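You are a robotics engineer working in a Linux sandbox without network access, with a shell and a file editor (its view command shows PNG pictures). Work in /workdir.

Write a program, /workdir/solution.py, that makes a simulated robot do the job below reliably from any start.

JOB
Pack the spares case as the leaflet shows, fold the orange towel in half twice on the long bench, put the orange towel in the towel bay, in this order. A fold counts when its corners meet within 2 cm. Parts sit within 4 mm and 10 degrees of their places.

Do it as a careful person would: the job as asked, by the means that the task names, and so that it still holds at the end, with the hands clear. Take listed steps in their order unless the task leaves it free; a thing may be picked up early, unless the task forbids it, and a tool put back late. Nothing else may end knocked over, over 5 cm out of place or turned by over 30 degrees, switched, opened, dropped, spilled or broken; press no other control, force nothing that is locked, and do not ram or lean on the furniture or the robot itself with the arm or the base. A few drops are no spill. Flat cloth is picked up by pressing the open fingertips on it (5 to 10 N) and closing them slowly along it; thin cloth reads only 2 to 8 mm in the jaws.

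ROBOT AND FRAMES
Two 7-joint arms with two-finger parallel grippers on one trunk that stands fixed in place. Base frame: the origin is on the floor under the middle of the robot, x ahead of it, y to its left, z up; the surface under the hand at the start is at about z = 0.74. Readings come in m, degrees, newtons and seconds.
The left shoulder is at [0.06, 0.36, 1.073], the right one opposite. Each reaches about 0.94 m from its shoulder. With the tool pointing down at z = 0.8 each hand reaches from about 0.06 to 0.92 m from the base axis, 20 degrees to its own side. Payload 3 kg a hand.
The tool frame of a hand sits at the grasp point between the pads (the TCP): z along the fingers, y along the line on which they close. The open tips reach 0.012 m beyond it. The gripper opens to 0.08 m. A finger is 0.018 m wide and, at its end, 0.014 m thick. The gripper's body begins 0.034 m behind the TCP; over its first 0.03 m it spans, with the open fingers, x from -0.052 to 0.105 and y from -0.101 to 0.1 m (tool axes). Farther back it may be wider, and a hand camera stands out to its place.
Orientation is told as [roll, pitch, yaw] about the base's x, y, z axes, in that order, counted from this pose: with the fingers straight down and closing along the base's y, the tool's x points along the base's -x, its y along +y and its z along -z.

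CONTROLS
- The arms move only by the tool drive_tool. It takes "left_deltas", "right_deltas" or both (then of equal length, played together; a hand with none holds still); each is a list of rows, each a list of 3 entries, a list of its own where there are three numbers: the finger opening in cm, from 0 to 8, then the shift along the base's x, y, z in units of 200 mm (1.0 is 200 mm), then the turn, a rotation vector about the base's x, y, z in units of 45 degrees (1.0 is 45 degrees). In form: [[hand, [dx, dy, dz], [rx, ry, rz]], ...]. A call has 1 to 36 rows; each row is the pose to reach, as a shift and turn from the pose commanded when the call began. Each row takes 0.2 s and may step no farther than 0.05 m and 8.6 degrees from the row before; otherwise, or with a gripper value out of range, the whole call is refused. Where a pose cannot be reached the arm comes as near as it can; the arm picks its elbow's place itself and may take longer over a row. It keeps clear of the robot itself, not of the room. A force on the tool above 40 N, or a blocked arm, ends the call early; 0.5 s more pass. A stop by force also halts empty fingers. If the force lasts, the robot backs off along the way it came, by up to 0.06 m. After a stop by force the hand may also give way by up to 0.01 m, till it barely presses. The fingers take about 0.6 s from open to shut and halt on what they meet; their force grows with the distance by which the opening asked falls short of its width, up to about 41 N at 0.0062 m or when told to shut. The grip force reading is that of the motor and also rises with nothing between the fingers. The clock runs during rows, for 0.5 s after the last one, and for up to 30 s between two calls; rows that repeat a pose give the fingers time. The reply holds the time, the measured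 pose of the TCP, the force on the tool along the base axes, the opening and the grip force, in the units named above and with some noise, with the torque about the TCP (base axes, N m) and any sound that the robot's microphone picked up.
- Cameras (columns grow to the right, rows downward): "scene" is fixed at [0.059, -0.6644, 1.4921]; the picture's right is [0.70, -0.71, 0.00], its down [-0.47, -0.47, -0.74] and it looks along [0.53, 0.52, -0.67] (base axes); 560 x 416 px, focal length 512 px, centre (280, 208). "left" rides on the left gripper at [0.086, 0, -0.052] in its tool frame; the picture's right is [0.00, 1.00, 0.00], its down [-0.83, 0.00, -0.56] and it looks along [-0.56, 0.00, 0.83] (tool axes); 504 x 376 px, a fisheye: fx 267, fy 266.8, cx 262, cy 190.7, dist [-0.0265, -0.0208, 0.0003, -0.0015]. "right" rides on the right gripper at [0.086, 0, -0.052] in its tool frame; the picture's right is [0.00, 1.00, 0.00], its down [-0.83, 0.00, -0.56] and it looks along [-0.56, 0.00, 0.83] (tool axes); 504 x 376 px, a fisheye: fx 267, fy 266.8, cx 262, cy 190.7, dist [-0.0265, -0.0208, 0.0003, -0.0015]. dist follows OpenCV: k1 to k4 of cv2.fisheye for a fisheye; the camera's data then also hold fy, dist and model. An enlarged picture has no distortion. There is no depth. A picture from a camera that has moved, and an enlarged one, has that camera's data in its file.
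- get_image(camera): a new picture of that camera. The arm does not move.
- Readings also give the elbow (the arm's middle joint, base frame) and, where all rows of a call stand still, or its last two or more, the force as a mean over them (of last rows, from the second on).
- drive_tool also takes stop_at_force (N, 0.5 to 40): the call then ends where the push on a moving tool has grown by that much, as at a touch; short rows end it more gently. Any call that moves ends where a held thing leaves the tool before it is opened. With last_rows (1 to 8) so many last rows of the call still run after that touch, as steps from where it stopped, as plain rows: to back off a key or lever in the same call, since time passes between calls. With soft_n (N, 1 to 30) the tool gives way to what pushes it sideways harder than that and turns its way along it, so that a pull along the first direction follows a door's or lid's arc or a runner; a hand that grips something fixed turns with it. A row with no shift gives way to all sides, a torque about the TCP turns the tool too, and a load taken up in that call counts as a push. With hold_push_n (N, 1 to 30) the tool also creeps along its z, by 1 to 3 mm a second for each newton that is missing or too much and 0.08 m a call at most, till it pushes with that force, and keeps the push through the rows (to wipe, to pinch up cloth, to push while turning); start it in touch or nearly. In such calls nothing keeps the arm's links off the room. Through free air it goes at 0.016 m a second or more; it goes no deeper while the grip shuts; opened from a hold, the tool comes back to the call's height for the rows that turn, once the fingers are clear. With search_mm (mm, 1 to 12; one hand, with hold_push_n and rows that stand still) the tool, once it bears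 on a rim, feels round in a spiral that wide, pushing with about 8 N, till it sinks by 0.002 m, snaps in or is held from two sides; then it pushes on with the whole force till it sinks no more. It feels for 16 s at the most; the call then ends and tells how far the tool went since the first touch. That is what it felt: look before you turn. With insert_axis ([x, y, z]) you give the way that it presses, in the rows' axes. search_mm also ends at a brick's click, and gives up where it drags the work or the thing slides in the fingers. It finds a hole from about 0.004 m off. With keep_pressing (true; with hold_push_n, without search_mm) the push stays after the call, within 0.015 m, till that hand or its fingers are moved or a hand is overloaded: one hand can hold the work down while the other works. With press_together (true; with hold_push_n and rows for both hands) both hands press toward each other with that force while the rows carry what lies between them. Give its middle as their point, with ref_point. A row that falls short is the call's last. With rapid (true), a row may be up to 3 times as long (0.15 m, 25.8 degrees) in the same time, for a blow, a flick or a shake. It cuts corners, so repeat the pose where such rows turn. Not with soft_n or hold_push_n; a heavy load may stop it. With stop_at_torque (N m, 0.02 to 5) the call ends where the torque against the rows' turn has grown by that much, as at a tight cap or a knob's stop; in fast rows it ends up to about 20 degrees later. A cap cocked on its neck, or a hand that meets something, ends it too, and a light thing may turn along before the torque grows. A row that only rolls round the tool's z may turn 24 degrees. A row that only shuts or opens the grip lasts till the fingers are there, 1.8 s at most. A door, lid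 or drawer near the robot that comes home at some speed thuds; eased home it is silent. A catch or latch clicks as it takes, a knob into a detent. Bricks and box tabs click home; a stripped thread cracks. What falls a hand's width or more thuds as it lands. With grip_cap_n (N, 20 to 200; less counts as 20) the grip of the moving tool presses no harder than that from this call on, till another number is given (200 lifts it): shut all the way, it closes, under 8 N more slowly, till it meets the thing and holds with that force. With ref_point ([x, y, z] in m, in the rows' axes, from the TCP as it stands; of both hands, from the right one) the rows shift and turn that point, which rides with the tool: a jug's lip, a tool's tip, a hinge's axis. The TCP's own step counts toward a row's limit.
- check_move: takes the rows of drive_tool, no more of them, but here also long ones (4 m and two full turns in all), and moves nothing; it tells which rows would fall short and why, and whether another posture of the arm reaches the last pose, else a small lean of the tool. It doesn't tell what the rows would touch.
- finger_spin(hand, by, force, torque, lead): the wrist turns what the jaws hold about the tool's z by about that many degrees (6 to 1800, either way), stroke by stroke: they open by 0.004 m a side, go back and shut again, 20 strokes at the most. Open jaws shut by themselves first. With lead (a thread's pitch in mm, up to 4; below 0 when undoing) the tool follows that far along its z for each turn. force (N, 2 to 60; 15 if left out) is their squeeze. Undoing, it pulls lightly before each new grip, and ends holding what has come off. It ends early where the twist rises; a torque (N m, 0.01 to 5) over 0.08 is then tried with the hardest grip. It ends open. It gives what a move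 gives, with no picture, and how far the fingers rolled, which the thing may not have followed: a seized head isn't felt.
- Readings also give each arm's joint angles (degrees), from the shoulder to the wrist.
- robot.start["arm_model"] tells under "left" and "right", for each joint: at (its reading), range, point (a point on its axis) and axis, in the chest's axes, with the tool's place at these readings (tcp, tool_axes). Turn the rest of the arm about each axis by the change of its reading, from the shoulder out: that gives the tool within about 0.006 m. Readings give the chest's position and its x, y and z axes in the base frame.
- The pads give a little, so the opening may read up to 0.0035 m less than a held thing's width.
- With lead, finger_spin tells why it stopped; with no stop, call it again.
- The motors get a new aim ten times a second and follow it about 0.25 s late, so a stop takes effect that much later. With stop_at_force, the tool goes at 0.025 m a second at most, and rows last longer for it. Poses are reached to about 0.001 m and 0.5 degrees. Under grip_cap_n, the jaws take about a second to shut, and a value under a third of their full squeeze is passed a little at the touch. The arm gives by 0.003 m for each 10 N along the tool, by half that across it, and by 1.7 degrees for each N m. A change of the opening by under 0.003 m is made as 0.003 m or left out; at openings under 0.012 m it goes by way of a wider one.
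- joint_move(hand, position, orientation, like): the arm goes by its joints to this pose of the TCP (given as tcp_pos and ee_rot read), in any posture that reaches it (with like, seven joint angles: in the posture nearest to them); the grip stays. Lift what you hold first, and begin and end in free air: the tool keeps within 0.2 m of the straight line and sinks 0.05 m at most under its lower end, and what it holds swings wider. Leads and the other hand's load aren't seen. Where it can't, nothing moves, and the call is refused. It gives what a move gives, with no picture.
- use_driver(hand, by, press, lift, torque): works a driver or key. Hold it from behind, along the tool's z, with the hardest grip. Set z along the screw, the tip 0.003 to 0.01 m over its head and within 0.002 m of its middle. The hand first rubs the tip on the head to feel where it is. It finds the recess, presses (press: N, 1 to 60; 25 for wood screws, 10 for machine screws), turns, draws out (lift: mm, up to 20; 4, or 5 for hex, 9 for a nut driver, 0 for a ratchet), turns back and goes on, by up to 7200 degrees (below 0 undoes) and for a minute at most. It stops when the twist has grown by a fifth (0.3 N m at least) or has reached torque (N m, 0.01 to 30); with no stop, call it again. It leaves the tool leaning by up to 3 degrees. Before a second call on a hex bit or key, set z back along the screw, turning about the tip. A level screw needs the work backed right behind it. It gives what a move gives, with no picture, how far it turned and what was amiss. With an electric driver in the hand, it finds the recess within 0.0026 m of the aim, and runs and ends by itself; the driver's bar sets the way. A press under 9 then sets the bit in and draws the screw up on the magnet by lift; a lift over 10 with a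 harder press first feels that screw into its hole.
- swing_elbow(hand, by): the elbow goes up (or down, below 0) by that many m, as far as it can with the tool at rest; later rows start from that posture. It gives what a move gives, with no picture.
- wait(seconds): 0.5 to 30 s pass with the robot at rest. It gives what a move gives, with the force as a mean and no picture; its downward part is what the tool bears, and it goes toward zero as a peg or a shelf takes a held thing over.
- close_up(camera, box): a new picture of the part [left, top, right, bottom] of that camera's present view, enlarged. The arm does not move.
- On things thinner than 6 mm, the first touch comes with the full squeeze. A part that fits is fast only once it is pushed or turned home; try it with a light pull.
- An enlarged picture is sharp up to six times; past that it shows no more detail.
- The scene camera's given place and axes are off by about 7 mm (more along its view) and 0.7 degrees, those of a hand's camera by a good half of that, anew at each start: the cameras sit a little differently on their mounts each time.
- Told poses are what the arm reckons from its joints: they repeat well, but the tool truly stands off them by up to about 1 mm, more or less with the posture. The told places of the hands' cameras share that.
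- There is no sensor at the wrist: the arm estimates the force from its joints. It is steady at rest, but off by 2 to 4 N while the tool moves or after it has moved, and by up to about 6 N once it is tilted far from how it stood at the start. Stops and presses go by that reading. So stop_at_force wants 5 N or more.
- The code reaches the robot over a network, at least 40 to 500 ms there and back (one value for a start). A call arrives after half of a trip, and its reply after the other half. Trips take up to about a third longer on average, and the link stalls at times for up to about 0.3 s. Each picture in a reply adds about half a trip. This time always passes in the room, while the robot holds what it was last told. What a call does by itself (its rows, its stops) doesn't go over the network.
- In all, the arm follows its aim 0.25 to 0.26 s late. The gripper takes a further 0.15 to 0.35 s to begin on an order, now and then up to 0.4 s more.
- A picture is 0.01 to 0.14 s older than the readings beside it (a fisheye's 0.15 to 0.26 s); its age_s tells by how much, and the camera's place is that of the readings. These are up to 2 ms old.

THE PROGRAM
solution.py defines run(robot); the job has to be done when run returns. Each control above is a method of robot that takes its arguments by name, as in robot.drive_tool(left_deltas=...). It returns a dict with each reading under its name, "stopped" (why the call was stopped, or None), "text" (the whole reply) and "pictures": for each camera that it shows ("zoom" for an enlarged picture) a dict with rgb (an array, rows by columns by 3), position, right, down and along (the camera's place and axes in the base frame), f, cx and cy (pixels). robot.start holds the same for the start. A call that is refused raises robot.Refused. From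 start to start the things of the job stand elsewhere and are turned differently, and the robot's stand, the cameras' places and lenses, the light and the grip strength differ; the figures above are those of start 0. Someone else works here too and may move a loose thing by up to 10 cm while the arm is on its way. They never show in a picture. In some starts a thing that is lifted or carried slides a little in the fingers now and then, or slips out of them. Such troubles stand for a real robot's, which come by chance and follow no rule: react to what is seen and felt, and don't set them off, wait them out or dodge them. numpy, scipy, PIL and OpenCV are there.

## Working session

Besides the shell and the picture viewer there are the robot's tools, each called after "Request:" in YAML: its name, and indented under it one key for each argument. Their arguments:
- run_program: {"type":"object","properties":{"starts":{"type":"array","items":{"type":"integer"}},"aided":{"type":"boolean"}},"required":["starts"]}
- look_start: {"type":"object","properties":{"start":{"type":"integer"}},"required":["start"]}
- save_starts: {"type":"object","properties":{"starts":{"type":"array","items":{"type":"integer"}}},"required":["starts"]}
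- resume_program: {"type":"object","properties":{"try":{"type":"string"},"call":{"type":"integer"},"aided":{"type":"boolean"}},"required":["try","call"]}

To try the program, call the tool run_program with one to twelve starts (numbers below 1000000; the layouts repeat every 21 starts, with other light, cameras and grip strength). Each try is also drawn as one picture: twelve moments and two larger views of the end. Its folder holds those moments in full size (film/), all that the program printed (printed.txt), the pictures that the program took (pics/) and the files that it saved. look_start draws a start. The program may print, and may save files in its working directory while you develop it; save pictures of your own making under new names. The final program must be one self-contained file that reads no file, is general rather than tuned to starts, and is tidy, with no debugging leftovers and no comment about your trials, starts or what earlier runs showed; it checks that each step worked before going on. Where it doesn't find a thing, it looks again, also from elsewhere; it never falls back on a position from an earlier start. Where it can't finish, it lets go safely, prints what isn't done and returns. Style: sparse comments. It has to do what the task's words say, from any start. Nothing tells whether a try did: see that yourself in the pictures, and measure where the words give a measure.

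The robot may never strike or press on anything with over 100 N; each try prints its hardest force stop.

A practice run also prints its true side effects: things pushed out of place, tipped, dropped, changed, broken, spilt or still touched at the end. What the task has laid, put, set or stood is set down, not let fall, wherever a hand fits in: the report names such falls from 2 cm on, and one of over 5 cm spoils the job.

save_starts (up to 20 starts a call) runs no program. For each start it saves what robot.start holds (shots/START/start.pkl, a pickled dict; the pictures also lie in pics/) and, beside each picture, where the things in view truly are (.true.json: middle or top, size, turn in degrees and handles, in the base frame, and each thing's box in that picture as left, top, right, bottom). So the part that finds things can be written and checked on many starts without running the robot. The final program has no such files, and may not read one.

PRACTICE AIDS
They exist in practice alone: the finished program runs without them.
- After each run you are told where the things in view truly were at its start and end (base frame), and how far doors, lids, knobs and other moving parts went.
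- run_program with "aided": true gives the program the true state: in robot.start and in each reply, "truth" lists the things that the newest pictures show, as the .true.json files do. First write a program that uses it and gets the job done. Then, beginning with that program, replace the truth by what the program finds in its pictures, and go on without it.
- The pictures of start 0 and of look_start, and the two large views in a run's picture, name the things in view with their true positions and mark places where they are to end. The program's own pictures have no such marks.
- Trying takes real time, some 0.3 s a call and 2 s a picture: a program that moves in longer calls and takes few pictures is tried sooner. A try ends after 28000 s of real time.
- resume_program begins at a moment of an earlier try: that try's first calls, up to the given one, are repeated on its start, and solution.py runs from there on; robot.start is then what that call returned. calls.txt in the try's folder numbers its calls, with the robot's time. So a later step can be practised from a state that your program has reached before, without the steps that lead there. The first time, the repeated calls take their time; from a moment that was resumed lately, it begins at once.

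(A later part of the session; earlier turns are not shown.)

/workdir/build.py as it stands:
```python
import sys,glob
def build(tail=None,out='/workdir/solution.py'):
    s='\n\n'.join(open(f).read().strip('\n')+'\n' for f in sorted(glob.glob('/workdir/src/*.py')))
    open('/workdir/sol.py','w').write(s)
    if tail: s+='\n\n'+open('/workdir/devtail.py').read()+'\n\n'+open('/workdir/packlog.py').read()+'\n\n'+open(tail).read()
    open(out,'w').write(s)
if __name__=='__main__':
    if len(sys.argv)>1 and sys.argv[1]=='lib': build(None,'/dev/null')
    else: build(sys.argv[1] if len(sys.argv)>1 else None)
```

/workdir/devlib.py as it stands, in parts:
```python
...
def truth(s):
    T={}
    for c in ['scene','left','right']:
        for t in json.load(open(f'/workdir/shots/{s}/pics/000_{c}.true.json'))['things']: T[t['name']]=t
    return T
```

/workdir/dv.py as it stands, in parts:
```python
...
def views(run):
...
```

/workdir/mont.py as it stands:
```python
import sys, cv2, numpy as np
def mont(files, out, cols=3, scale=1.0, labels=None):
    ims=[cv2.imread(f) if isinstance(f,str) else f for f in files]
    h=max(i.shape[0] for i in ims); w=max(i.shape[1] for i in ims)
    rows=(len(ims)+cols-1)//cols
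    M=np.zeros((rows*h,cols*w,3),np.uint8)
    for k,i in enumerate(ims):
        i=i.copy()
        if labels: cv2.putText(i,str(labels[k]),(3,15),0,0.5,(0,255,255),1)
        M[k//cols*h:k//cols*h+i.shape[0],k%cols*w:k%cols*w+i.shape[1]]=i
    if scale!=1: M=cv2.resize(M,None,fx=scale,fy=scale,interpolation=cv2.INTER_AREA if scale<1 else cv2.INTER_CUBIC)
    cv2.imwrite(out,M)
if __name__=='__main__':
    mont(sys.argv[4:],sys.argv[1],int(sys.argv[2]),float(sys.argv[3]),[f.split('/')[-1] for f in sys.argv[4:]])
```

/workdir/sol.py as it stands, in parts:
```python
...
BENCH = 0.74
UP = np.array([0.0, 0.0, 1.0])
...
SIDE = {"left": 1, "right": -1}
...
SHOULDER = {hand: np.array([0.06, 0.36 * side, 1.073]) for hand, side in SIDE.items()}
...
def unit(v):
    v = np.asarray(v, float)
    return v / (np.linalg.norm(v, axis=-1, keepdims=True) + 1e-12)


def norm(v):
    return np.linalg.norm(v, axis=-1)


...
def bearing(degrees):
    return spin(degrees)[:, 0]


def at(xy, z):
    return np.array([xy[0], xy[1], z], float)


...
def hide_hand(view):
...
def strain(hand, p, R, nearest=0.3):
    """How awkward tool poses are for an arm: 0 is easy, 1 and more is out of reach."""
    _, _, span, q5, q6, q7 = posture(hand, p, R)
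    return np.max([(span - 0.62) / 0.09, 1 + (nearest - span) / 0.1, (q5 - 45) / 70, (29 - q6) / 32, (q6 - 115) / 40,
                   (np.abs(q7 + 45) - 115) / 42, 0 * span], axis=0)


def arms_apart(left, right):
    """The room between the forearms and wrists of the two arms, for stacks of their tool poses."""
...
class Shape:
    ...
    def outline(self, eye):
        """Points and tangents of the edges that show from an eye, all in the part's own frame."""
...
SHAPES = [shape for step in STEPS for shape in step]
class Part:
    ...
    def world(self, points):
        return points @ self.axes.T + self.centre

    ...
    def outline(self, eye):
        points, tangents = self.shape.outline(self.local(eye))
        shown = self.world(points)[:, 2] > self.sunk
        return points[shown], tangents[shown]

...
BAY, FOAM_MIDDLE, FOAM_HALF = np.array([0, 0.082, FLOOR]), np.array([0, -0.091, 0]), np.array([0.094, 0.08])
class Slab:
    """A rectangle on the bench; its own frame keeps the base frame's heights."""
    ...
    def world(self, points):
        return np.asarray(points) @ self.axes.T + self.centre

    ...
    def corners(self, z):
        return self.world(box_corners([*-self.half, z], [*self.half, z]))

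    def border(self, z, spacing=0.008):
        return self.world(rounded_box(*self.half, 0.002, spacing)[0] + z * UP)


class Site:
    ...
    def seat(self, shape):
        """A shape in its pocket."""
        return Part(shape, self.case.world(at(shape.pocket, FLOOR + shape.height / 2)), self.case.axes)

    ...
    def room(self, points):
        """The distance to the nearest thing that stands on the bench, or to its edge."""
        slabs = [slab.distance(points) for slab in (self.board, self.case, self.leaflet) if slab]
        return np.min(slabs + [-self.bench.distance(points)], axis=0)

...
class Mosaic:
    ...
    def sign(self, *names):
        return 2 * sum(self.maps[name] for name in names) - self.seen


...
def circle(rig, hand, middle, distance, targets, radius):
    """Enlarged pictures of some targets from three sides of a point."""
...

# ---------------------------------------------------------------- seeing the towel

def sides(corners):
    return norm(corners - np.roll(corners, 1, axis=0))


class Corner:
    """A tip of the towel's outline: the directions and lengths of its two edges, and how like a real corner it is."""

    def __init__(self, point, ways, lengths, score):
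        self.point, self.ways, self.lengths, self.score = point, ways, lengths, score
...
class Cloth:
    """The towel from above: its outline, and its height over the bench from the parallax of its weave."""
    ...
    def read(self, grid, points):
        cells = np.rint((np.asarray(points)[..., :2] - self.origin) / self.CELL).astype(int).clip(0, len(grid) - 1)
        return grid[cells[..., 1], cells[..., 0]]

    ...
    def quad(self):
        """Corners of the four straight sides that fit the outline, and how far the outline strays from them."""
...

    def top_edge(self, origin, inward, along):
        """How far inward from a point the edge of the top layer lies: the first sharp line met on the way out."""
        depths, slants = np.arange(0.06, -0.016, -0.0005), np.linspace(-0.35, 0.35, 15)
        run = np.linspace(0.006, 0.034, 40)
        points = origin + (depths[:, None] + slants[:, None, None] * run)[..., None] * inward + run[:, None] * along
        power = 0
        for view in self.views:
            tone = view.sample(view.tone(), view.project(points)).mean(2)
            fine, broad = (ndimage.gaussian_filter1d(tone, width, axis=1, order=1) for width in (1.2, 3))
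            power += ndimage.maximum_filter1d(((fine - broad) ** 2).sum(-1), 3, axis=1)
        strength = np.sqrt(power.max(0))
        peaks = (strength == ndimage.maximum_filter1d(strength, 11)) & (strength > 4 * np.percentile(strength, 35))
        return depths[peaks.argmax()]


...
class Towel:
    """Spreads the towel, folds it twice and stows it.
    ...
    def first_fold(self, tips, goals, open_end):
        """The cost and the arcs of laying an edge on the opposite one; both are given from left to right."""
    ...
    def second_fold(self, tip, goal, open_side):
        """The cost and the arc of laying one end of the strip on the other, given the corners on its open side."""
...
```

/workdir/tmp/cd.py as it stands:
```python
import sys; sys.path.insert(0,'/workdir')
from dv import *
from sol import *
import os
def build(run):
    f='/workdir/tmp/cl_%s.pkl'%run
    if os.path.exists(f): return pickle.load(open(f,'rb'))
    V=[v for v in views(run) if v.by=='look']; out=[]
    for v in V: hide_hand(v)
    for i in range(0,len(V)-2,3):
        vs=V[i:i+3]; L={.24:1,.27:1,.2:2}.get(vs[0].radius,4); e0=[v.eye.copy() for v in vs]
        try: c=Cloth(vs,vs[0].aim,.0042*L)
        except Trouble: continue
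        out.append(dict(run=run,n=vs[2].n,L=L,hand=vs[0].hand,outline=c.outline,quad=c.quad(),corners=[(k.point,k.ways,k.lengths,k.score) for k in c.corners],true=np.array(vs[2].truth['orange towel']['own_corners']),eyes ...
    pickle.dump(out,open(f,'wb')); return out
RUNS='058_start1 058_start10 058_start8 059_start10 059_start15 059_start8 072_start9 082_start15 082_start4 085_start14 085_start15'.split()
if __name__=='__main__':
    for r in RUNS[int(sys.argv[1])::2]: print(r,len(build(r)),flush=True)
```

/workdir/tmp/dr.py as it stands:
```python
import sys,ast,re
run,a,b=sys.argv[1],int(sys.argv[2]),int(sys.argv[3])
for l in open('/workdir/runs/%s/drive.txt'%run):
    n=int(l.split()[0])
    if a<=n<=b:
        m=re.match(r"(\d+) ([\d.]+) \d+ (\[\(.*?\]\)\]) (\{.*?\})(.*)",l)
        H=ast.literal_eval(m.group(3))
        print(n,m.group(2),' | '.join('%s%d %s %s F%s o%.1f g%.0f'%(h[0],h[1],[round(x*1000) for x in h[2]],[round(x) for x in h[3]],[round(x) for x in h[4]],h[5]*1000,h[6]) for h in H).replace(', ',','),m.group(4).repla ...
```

View /workdir/tmp/o.png

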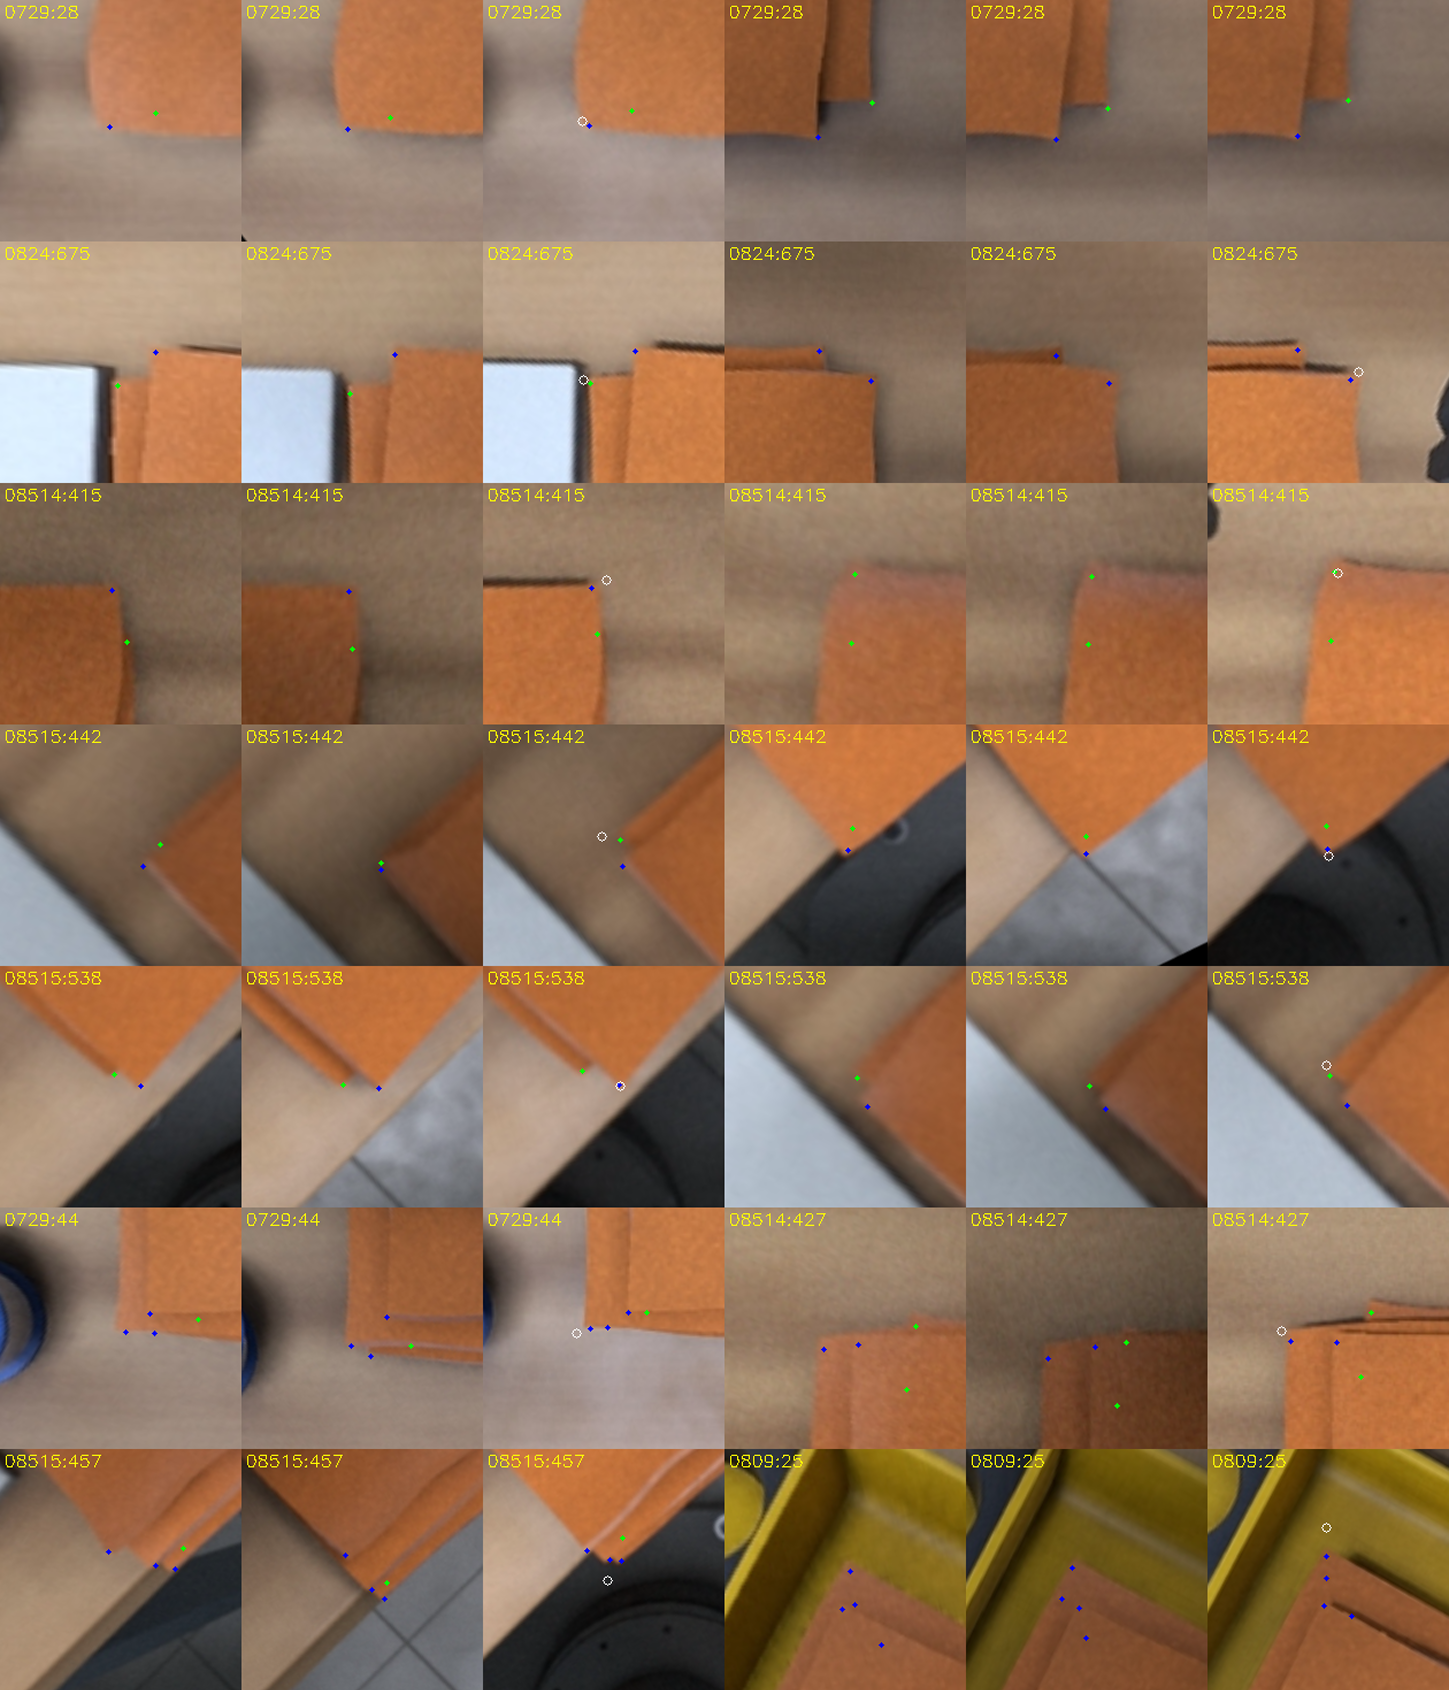

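```bash
cd /workdir && cat > tmp/fp6.py <<'E'
import sys,time; sys.path.insert(0,'/workdir')
from dv import *
from sol import *
Towel.find_home=lambda s:(None,None)
S=pickle.load(open('/workdir/tmp/sites.pkl','rb'))
def parts(tw,c,line,wayh):
    way=bearing(wayh); l=bearing(line); h=.1375
    goals=np.array([c+h*way+h*l,c+h*way-h*l]); tips=goals-2*h*way; out=[]
    for stay,move in (goals,goals[::-1]):
        oe=unit(stay-move); f,arcs=tw.first_fold(tips,goals,oe); s,_=tw.second_fold(move,stay+.011*oe,way)
        ld=[strain(hh,*arcs[hh]).max() for hh in SIDE]
        out.append('F1 %.2f (l %.2f r %.2f apart %.3f) F2 %.2f'%(f,*ld,arms_apart(*arcs.values()).min(),s))
    return out
for s,cs in ((14,[(.54,-.16),(.52,-.16),(.56,-.16),(.58,-.15)]),(20,[None]),(4,[None])):
    run,site,M=S[s]; site.parts={sh:site.seat(sh) for sh in SHAPES}; site.towel=np.zeros((1,3)); tw=Towel(None,site)
    print(s,'board',site.board.centre.round(2),round(site.board.yaw),'case',site.case.centre.round(2),round(site.case.yaw),'leaf',site.leaflet.centre.round(2),'bench near',site.bench.world([0,-.399,0]).round(3))
    for c in cs:
        if c is None: continue
        c=at(c,BENCH)
        for w in (180,0): print(' ',c[:2],w,'room %.3f'%site.room(Slab(c,90,(.1375,.1375)).border(0)).min(),*parts(tw,c,90,w))
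E
python3 tmp/fp6.py; python3 - <<'E'
import sys; sys.path.insert(0,'/workdir')
from dv import *
from sol import *
S=pickle.load(open('/workdir/tmp/sites.pkl','rb')); ims=[];labs=[]
for s in range(21):
    site=S[s][1]; im=np.full((250,300,3),255,np.uint8); px=lambda P: np.int32(np.c_[150-P[:,1]*190,235-P[:,0]*190])
    for sl,c in ((site.bench,(150,180,200)),(site.board,(200,200,200)),(site.case,(0,200,230)),(site.leaflet,(200,100,100))):
        if sl: cv2.fillConvexPoly(im,cv2.convexHull(px(sl.corners(0))),c)
    cv2.circle(im,tuple(px(site.case.world(BAY)[None])[0]),8,(0,100,255),-1)
    cv2.polylines(im,[px(Slab([.55,-.1],0,(.1375,.1375)).corners(0)[[0,2,6,4]])],True,(0,100,255))
    for h in SIDE: cv2.circle(im,tuple(px(SHOULDER[h][None])[0]),4,(0,0,0),-1)
    ims.append(im); labs.append(str(s))
mont(ims,'/workdir/tmp/o.png',6,.85,labs)
E
```

```text
14 board [0.46 0.09 0.  ] 90 case [ 0.5  -0.54  0.  ] 179 leaf [ 0.85 -0.32  0.  ] bench near [ 0.252 -0.742  0.   ]
  [ 0.54 -0.16] 180 room 0.031 F1 0.67 (l 0.58 r 1.56 apart 0.105) F2 1.09 F1 0.72 (l 0.52 r 1.63 apart 0.105) F2 1.00
  [ 0.54 -0.16] 0 room 0.031 F1 0.80 (l 0.72 r 0.79 apart 0.146) F2 0.88 F1 0.85 (l 0.69 r 0.79 apart 0.146) F2 1.00
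  [ 0.52 -0.16] 180 room 0.031 F1 0.79 (l 0.59 r 1.56 apart 0.105) F2 1.11 F1 0.86 (l 0.53 r 1.64 apart 0.105) F2 1.18
  [ 0.52 -0.16] 0 room 0.031 F1 0.69 (l 0.71 r 0.98 apart 0.140) F2 1.00 F1 0.72 (l 0.71 r 0.98 apart 0.140) F2 1.00
  [ 0.56 -0.16] 180 room 0.031 F1 0.94 (l 0.56 r 1.54 apart 0.105) F2 1.08 F1 0.94 (l 0.56 r 1.62 apart 0.105) F2 1.00
  [ 0.56 -0.16] 0 room 0.031 F1 1.09 (l 0.67 r 0.86 apart 0.151) F2 0.64 F1 1.18 (l 0.75 r 0.86 apart 0.151) F2 0.76
  [ 0.58 -0.15] 180 room 0.021 F1 1.36 (l 0.68 r 1.49 apart 0.105) F2 0.90 F1 1.36 (l 0.88 r 1.57 apart 0.132) F2 1.11
  [ 0.58 -0.15] 0 room 0.021 F1 1.56 (l 0.79 r 0.87 apart 0.153) F2 0.60 F1 1.65 (l 0.89 r 0.87 apart 0.153) F2 0.60
20 board [0.46 0.09 0.  ] 84 case [ 0.49 -0.47  0.  ] 255 leaf [ 0.86 -0.29  0.  ] bench near [ 0.256 -0.742  0.   ]
4 board [0.5 0.3 0. ] 89 case [ 0.48 -0.26  0.  ] 354 leaf [ 0.93 -0.07  0.  ] bench near [ 0.301 -0.539  0.   ]Traceback (most recent call last):
  File "<stdin>", line 6, in <module>
KeyError: 2
```

View /workdir/tmp/o.png

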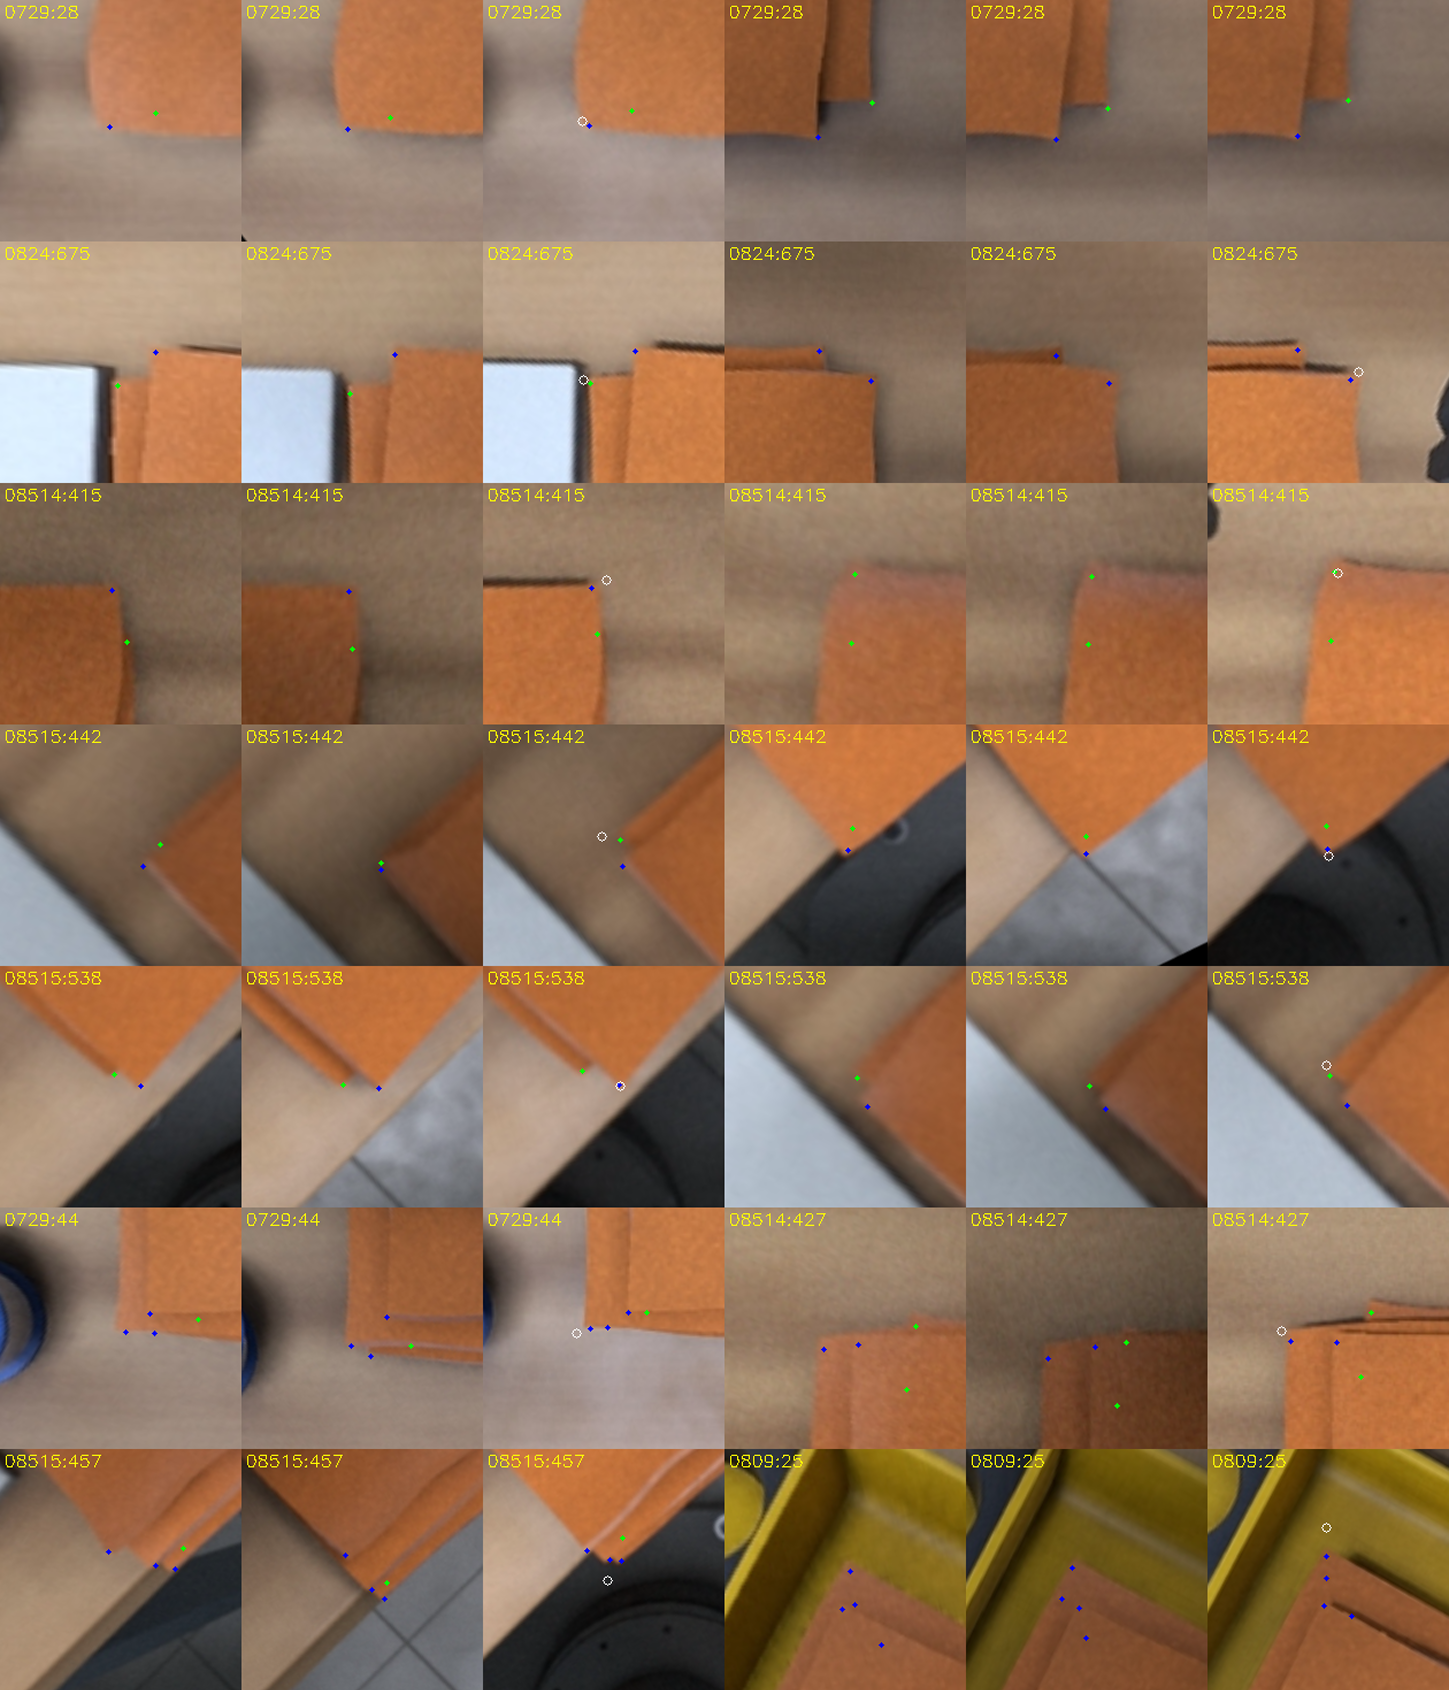

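```bash
cd /workdir && python3 - <<'E'
import sys; sys.path.insert(0,'/workdir')
from dv import *
from sol import *
S=pickle.load(open('/workdir/tmp/sites.pkl','rb')); ims=[];labs=[]
for s in sorted(S):
    site=S[s][1]; im=np.full((220,300,3),255,np.uint8); px=lambda P: np.int32(np.c_[150-P[:,1]*190,215-P[:,0]*190])
    for sl,c in ((site.bench,(150,180,200)),(site.board,(230,230,230)),(site.case,(0,200,230)),(site.leaflet,(200,100,100))):
        if sl: cv2.fillConvexPoly(im,cv2.convexHull(px(sl.corners(0))),c)
    cv2.circle(im,tuple(px(site.case.world(BAY)[None])[0]),8,(0,100,255),-1)
    cv2.polylines(im,[px(Slab([.55,-.1],0,(.1375,.1375)).corners(0)[[0,2,6,4]])],True,(0,100,255))
    for h in SIDE: cv2.circle(im,tuple(px(SHOULDER[h][None])[0]),4,(0,0,0),-1)
    ims.append(im); labs.append(str(s))
mont(ims,'/workdir/tmp/o2.png',5,.85,labs)
E
```

```text
(no output)
```

View /workdir/tmp/o2.png

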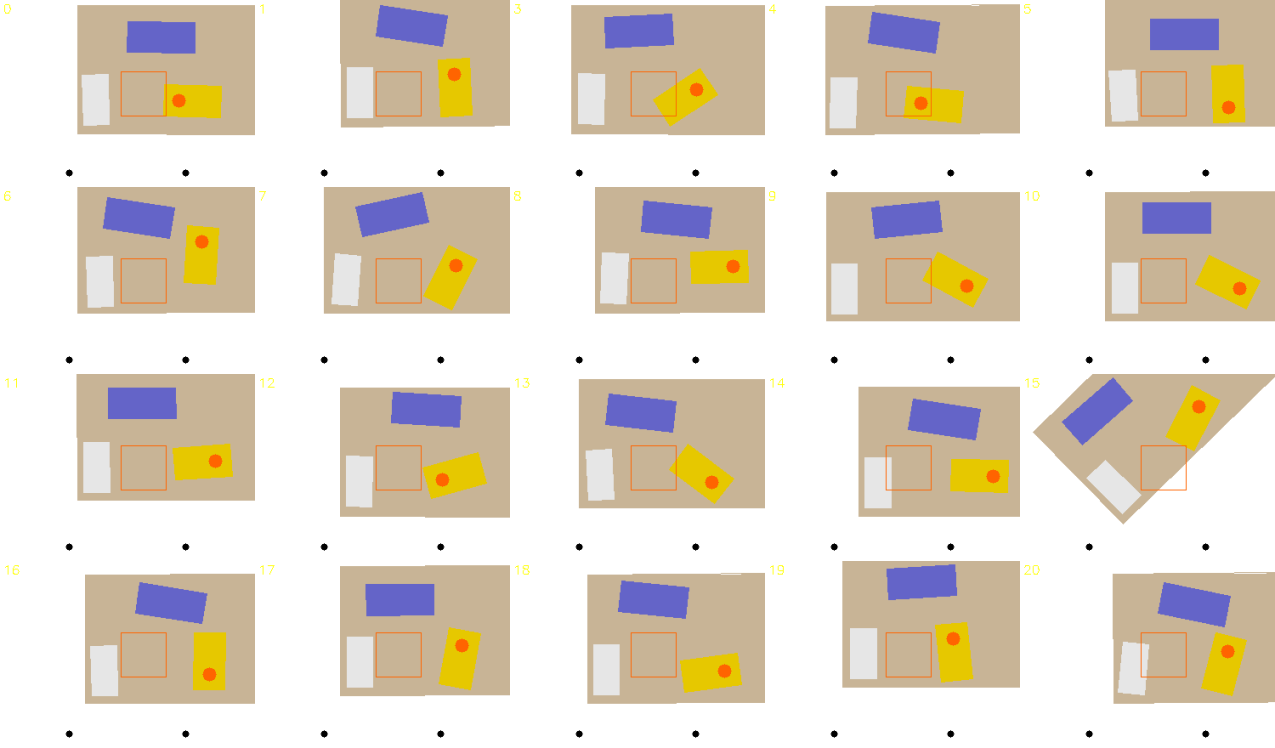

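```bash
cd /workdir && for r in "277 279" "343 345" "392 394" "484 486" "519 521" "554 556" "260 262" "502 504"; do python3 tmp/dr.py 085_start14 $r | cut -c1-150 | head -2; done; python3 tmp/dr.py 085_start14 287 294;  python3 tmp/dr.py 085_start14 402 409; head -30 exp_u.py
```

```text
277 614.1 l14 [450,-43,761] [0,0,-90] F[-1,-1,-2] o4.2 g33 | r14 [450,-277,761] [3,1,90] F[2,1,0] o4.8 g5 {}   
278 621.2 l6 [450,-43,761] [0,0,-90] F[-1,0,-1] o45.1 g0 | r6 [450,-277,761] [3,1,90] F[2,0,0] o44.9 g0 {}   
343 795.2 l14 [450,-53,760] [0,0,-90] F[0,-1,0] o3.7 g33 | r14 [450,-267,762] [0,0,90] F[1,0,0] o4.0 g33 {}   
344 798.5 l6 [450,-54,761] [0,0,-90] F[0,-1,0] o44.9 g0 | r6 [450,-267,762] [0,0,90] F[1,-1,0] o45.1 g0 {}   
392 930.2 l14 [450,-42,761] [0,0,-90] F[0,-1,-1] o4.0 g33 | r14 [450,-278,761] [3,0,90] F[1,1,2] o4.3 g8 {}   
393 932.9 l6 [450,-41,761] [0,0,-90] F[-1,-1,-1] o45.1 g0 | r6 [450,-278,762] [3,0,90] F[0,0,3] o45.1 g0 {}   
484 1186.7 l14 [450,-44,761] [0,0,-90] F[-1,-2,-1] o4.0 g33 | r14 [451,-276,761] [3,1,90] F[1,1,0] o4.6 g9 {}   
485 1189.2 l6 [450,-44,761] [0,0,-90] F[-1,-1,-1] o45.1 g0 | r6 [451,-276,761] [3,1,90] F[1,0,0] o44.7 g0 {}   
519 1277.8 l14 [450,-42,761] [0,0,-90] F[0,-1,0] o4.0 g34 | r14 [451,-278,760] [3,0,90] F[1,-1,1] o4.0 g33 {}   
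520 1280.5 l6 [450,-42,761] [0,0,-90] F[0,-1,0] o45.1 g0 | r6 [451,-278,761] [3,1,90] F[1,-1,1] o45.0 g0 {}   
554 1380.0 l14 [450,-41,762] [0,0,-90] F[0,-1,-1] o4.2 g33 | r14 [450,-279,761] [3,1,90] F[0,0,1] o4.0 g32 {}   
555 1382.5 l6 [450,-41,762] [0,0,-90] F[0,-1,-1] o45.1 g0 | r6 [450,-279,761] [3,1,90] F[0,-1,1] o45.0 g0 {}   
260 554.5 l14 [674,-38,762] [0,0,-90] F[-1,-2,1] o3.3 g5 | r14 [675,-251,760] [0,0,90] F[0,-1,0] o4.3 g33 {}   
261 566.4 l6 [674,-38,761] [0,0,-90] F[-1,-2,0] o45.3 g0 | r6 [675,-251,761] [0,0,90] F[0,-1,0] o45.3 g0 {}   
502 1234.6 l14 [675,-28,762] [0,0,-90] F[-1,-2,-1] o3.9 g33 | r14 [675,-261,760] [0,0,90] F[1,-1,1] o4.3 g33 {}   
503 1237.3 l6 [675,-28,762] [0,0,-90] F[-1,-1,-1] o44.9 g0 | r6 [675,-261,760] [0,0,90] F[1,-1,1] o45.4 g0 {}   
287 642.3 l15 [431,16,920] [3,-22,-91] F[-2,-2,-1] o50.3 g0 | r15 [430,-334,920] [12,1,90] F[0,0,-1] o49.9 g0 {}   
288 645.5 l7 [431,-57,769] [3,-22,-91] F[-1,0,-1] o50.3 g0 | r7 [430,-264,770] [-3,0,90] F[-1,-1,0] o49.9 g0 {}   
289 650.3 l16 [452,-60,759] [8,-22,-94] F[-4,-2,8] o6.9 g10 | r16 [451,-265,756] [-8,0,90] F[-4,-2,7] o15.3 g32 {hold_push_n: 8}   
290 651.7 l3 [464,-60,782] [4,-22,-91] F[-2,-1,-1] o5.8 g6 | r3 [463,-264,782] [-3,0,90] F[0,0,1] o15.1 g31 {}   
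291 653.8 l7 [637,-62,776] [-24,-20,-82] F[-2,-1,1] o5.6 g6 | r7 [635,-280,776] [22,0,90] F[1,0,2] o7.3 g6 {}   
292 655.9 l7 [655,-62,786] [-24,-20,-82] F[-2,-1,0] o50.4 g0 | r7 [654,-282,786] [22,0,90] F[1,-1,0] o49.5 g0 {}   
293 657.2 l2 [656,-62,856] [-24,-20,-82] F[-2,0,-1] o50.4 g0 | r2 [654,-281,856] [22,0,90] F[1,-2,0] o49.5 g0 {}   
294 661.5 l17 [399,629,1051] [0,0,0] F[-1,-1,0] o50.4 g0 {}   
402 952.0 l15 [430,17,920] [3,-21,-91] F[-1,-2,-1] o50.1 g0 | r15 [428,-334,920] [12,1,90] F[1,-1,1] o49.9 g0 {}   
403 954.5 l7 [430,-52,770] [3,-22,-91] F[-2,-2,-1] o50.1 g0 | r7 [430,-263,769] [-3,0,90] F[0,-2,2] o49.9 g0 {}   
404 959.1 l16 [449,-57,759] [9,-22,-93] F[-4,-2,8] o5.0 g20 | r16 [450,-263,755] [-8,0,91] F[-2,-1,8] o4.3 g33 {hold_push_n: 8}   
405 960.5 l3 [461,-56,782] [3,-22,-91] F[-2,-2,-2] o4.6 g20 | r3 [462,-264,780] [-3,0,90] F[0,-1,0] o4.3 g33 {}   
406 962.6 l7 [639,-36,776] [-32,-19,-78] F[-1,-5,1] o4.3 g33 | r7 [630,-254,775] [22,0,90] F[0,3,1] o4.2 g33 {}   
407 964.7 l7 [657,-36,786] [-32,-19,-78] F[-2,-1,0] o50.4 g0 | r7 [648,-257,787] [22,0,90] F[0,0,1] o50.3 g0 {}   
408 965.8 l2 [657,-37,857] [-32,-19,-78] F[0,0,0] o50.4 g0 | r2 [649,-256,857] [22,0,90] F[0,-1,0] o50.3 g0 {}   
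409 970.7 l17 [401,630,1049] [0,0,0] F[-1,0,0] o50.4 g0 {}   
import os
PREC=0
def nextpar():
    Q=eval(open('/workdir/tmp/queue.txt').read())
    for i,q in enumerate(Q):
        try: os.mkdir('/workdir/tmp/q/%d'%i); return q
        except FileExistsError: pass
def true_site(robot):
    robot.get_image(camera='scene')
    T=robot.T; S=lambda n,half,k='centre': Slab(T[n][k],T[n]['yaw'],half) if n in T else None
    return Site(S('long bench',BENCH_HALF,'top'),S('spares board',BOARD_HALF),S('yellow spares case',CASE_HALF),S('spares leaflet',LEAFLET_HALF),{})
def shot(robot,P,half=55):
    u,v=View(robot.scene).project(P).astype(int).tolist()
    z=robot.close_up(camera='scene',box=[u-half,v-half,u+half,v+half])['pictures']['zoom']; cv2.imwrite('s%03d.jpg'%robot.n,z['rgb'][:,:,::-1])
def cs(robot):
    r=robot.get_image(camera='scene'); robot.scene=r['pictures']['scene']
    if not any(t['name']=='orange towel' for t in r['truth']): robot.get_image(camera='left')
    return np.array(robot.T['orange towel']['own_corners'])
class Strip:
    """truth: frame with x along way (toward the stationary end), y toward the open side"""
    def __init__(s,robot,toward_robot=True):
        s.robot=robot; C=cs(robot); o=np.argsort(C[:,0]*(1 if toward_robot else -1)); st,mv=o[:2],o[2:]
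        st=st[np.argsort(C[st,2])]; mv=mv[np.argsort(-C[mv,2])]; s.order=np.r_[st,mv]
        s.way=unit((C[st].mean(0)-C[mv].mean(0))*[1,1,0]); s.side=np.cross(UP,s.way); s.side*=np.sign((C.mean(0)-robot.T['orange towel']['centre'])@s.side)
        s.o=at(C[st[0]],BENCH); s.F=np.array([s.way,s.side,UP]).T
    def st(s,tag,rig=None,pic=False,at_=-.08):
        C=cs(s.robot)[s.order]; Q=(C-s.o)@s.F*1000
        log(tag,' '.join('(%d %d %d)'%tuple(np.round(q)) for q in Q),'MAX %d'%norm(Q[:,None,:2]-Q[:,:2]).max(),rig and [rig.opening(h) for h in SIDE])
        if pic: shot(s.robot,s.o+at_*s.way-.06*s.side+.02*UP,65)
        return C
```

```bash
cd /workdir && cp src/70_towel.py tmp/70_towel_v085.py && cp src/60_cloth.py tmp/60_cloth_v085.py && python3 - <<'E'
import re
s=open('src/60_cloth.py').read()
s=s.replace('''def sides(corners):
    return norm(corners - np.roll(corners, 1, axis=0))
''','''def sides(corners):
    return norm(corners - np.roll(corners, 1, axis=0))


def onto(outline, point, way):
    """A point moved along a way onto an outline."""
    return point + (outline[norm(outline - point).argmin()] - point) @ way * way
''')
s=s.replace('''    def top_edge(self, origin, inward, along):''','''    def square(self):
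        """The four tips of the towel if it lies flat, else None."""
        corners, stray = self.quad()
        if stray < 0.014 and len(self.corners) > 3:
            tips = np.array([corner.point for corner in self.corners])
            tips = tips[norm(tips - corners[:, None]).argmin(1)]
            if norm(tips - corners).max() < 0.018 and sides(tips).min() > 0.925 * EDGE:
                return tips
        return None

    def tips(self, ways, level):
        """At the corner that two ways point to: how far along each the top layer's tip lies, and the outermost tip."""
        corner = self.outline[(self.outline @ ways.sum(0)).argmax()]
        outer = (self.outline[norm(self.outline - corner) < 0.02] @ ways.T).max(0) - 0.001
        top = outer.copy()
        for k in (0, 1, 0):
            top[k] = outer[k] - self.top_edge(at(top @ ways + (outer - top)[k] * ways[k], BENCH + level), -ways[k], -ways[1 - k])
        return top, outer

    def top_edge(self, origin, inward, along):''')
s=s.replace('''# ---------------------------------------------------------------- seeing the towel
''','''# ---------------------------------------------------------------- seeing the towel

EDGE, LAYER = 0.275, 0.006

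''')
open('src/60_cloth.py','w').write(s)
E
python3 build.py lib; cat > tmp/e4.py <<'E'
import sys; sys.path.insert(0,'/workdir')
from dv import *
from sol import *
from cd import build,RUNS
for run in RUNS+['080_start9','081_start9']:
    V=[v for v in views(run) if v.by=='look']
    for i in range(0,len(V)-2,3):
        vs=V[i:i+3]; L={.24:1,.27:1,.2:2}.get(vs[0].radius,4); C=np.array(vs[2].truth['orange towel']['own_corners'])
        if L==1: continue
        for v in vs: hide_hand(v)
        c=Cloth(vs,vs[0].aim,.0042*L); q,stray=c.quad()
        if stray>.02: continue
        for k in range(4):
            g=C[norm((C-q[k])[:,:2])<.045]
            if len(g)!=L: continue
            ways=unit(q[k]-q[[k-1,k-3]]); ways[1]=np.cross(UP,ways[0])*np.sign(np.cross(UP,ways[0])@ways[1])
            top,outer=c.tips(ways,{2:.009,4:.021}[L]); G=g@ways.T; j=np.argsort(-g[:,2])
            print(run,vs[2].n,L,'stray %.0f'%(stray*1000),'outer err',np.round((outer-G.max(0))*1000).astype(int),'top-outer',np.round((top-outer)*1000).astype(int),'top err vs tips',np.round((top-G[j])*1000).astype(int).tolist(),'z',np.round((g[j,2]-BENCH)*1000).astype(int))
E
cd tmp; python3 e4.py
```

```text
058_start1 325 2 stray 7 outer err [-1 -1] top-outer [-1  1] top err vs tips [[-2, -1], [-2, 2]] z [10  5]
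058_start1 325 2 stray 7 outer err [ 4 -4] top-outer [0 1] top err vs tips [[7, -3], [4, 1]] z [11  4]
058_start1 335 2 stray 6 outer err [0 0] top-outer [-1  1] top err vs tips [[0, 1], [-1, 4]] z [10  5]
058_start1 335 2 stray 6 outer err [ 0 -2] top-outer [0 1] top err vs tips [[3, -1], [0, 3]] z [11  4]
058_start1 350 4 stray 5 outer err [-1  0] top-outer [ -1 -25] top err vs tips [[-2, -11], [-1, -25], [3, -12], [2, -9]] z [21 12  9  3]
058_start1 365 4 stray 5 outer err [-1  2] top-outer [ 0 -7] top err vs tips [[-1, 0], [5, 7], [-1, -5], [2, 13]] z [23  8  5  3]
058_start1 385 4 stray 11 outer err [1 1] top-outer [ 0 -9] top err vs tips [[1, -2], [7, 4], [3, -8], [15, 6]] z [26 13 10  8]
058_start8 519 2 stray 13 outer err [ -2 -11] top-outer [1 0] top err vs tips [[25, -12], [-1, -1]] z [5 3]
058_start8 519 2 stray 13 outer err [-1  1] top-outer [-1  0] top err vs tips [[-2, 0], [8, 0]] z [8 3]
058_start8 550 4 stray 20 outer err [ 2 -2] top-outer [-11 -30] top err vs tips [[-2, -9], [-10, -3], [15, -13], [-5, -32]] z [56  7  3  3]
059_start10 97 2 stray 7 outer err [-3 -2] top-outer [1 2] top err vs tips [[-2, 0], [3, 0]] z [13  4]
059_start10 97 2 stray 7 outer err [0 4] top-outer [ 0 -3] top err vs tips [[0, 5], [8, 1]] z [18  7]
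059_start10 113 4 stray 6 outer err [-2 -2] top-outer [-27  -4] top err vs tips [[-4, -1], [-25, -3], [-29, -6], [-24, -6]] z [24 15  9  4]
059_start10 129 4 stray 14 outer err [-5 -5] top-outer [-17   6] top err vs tips [[-2, 0], [14, 5], [18, 5], [-22, 9]] z [21  8  3  3]
059_start10 144 4 stray 14 outer err [-5 -2] top-outer [-14   0] top err vs tips [[-1, -3], [22, 5], [23, 3], [-19, 6]] z [22  8  3  3]
059_start10 179 4 stray 10 outer err [-4  0] top-outer [-12   1] top err vs tips [[1, 0], [24, 11], [22, 14], [-16, 7]] z [17 12  8  8]
072_start9 28 2 stray 10 outer err [-4 -2] top-outer [-13   1] top err vs tips [[-1, -1], [-17, 9]] z [6 3]
072_start9 28 2 stray 10 outer err [-1  3] top-outer [0 1] top err vs tips [[-1, 4], [4, 15]] z [6 3]
072_start9 44 4 stray 6 outer err [-3  1] top-outer [ -5 -13] top err vs tips [[0, 1], [-7, -12], [-8, -9], [-3, 2]] z [24 15  7  3]
082_start4 675 2 stray 8 outer err [0 1] top-outer [-6  0] top err vs tips [[2, 1], [-6, 17]] z [9 8]
082_start4 675 2 stray 8 outer err [-3  0] top-outer [-13   2] top err vs tips [[0, 2], [-16, 10]] z [9 3]
082_start4 687 2 stray 10 outer err [0 2] top-outer [-6  0] top err vs tips [[-6, 17], [2, 1]] z [8 8]
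082_start4 687 2 stray 10 outer err [0 2] top-outer [1 2] top err vs tips [[1, 3], [13, 11]] z [12  3]
085_start14 367 2 stray 17 outer err [  3 -18] top-outer [1 1] top err vs tips [[3, 3], [29, -17]] z [12  3]
085_start14 367 2 stray 17 outer err [2 6] top-outer [-1 -1] top err vs tips [[1, 5], [11, 12]] z [14  6]
085_start14 415 2 stray 5 outer err [ 3 -1] top-outer [1 1] top err vs tips [[4, 4], [15, -1]] z [12  3]
085_start14 415 2 stray 5 outer err [ 2 -2] top-outer [-1  3] top err vs tips [[1, 21], [2, 1]] z [3 3]
085_start14 427 4 stray 5 outer err [  0 -10] top-outer [-15   1] top err vs tips [[0, 5], [-16, 1], [3, 10], [7, -9]] z [20 12  3  3]
085_start15 442 2 stray 6 outer err [1 0] top-outer [0 2] top err vs tips [[1, 1], [5, 5]] z [8 3]
085_start15 442 2 stray 6 outer err [ 0 -3] top-outer [ 1 -6] top err vs tips [[0, 4], [2, -9]] z [19  3]
085_start15 457 4 stray 6 outer err [0 1] top-outer [-10   0] top err vs tips [[2, 2], [-7, 1], [-10, 1], [-6, 6]] z [31 14  8  3]
085_start15 538 2 stray 8 outer err [-1 -1] top-outer [ 1 -3] top err vs tips [[0, 2], [8, -4]] z [12  3]
085_start15 538 2 stray 8 outer err [-2 -2] top-outer [ 1 -7] top err vs tips [[-1, 3], [1, -9]] z [9 3]
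080_start9 11 4 stray 5 outer err [-3  1] top-outer [ -4 -12] top err vs tips [[0, 2], [-7, -12], [-8, -9], [-3, 2]] z [24 15  7  3]
080_start9 25 4 stray 11 outer err [2 3] top-outer [ -7 -15] top err vs tips [[2, 3], [-6, -13], [-5, -10], [7, -4]] z [27 19 10  8]
081_start9 11 4 stray 5 outer err [-3  1] top-outer [ -4 -12] top err vs tips [[0, 2], [-7, -12], [-8, -9], [-3, 2]] z [24 15  7  3]
081_start9 25 4 stray 10 outer err [-1 -2] top-outer [ -8 -15] top err vs tips [[-1, -1], [-8, -17], [-9, -13], [1, -3]] z [27 20 11  8]
```

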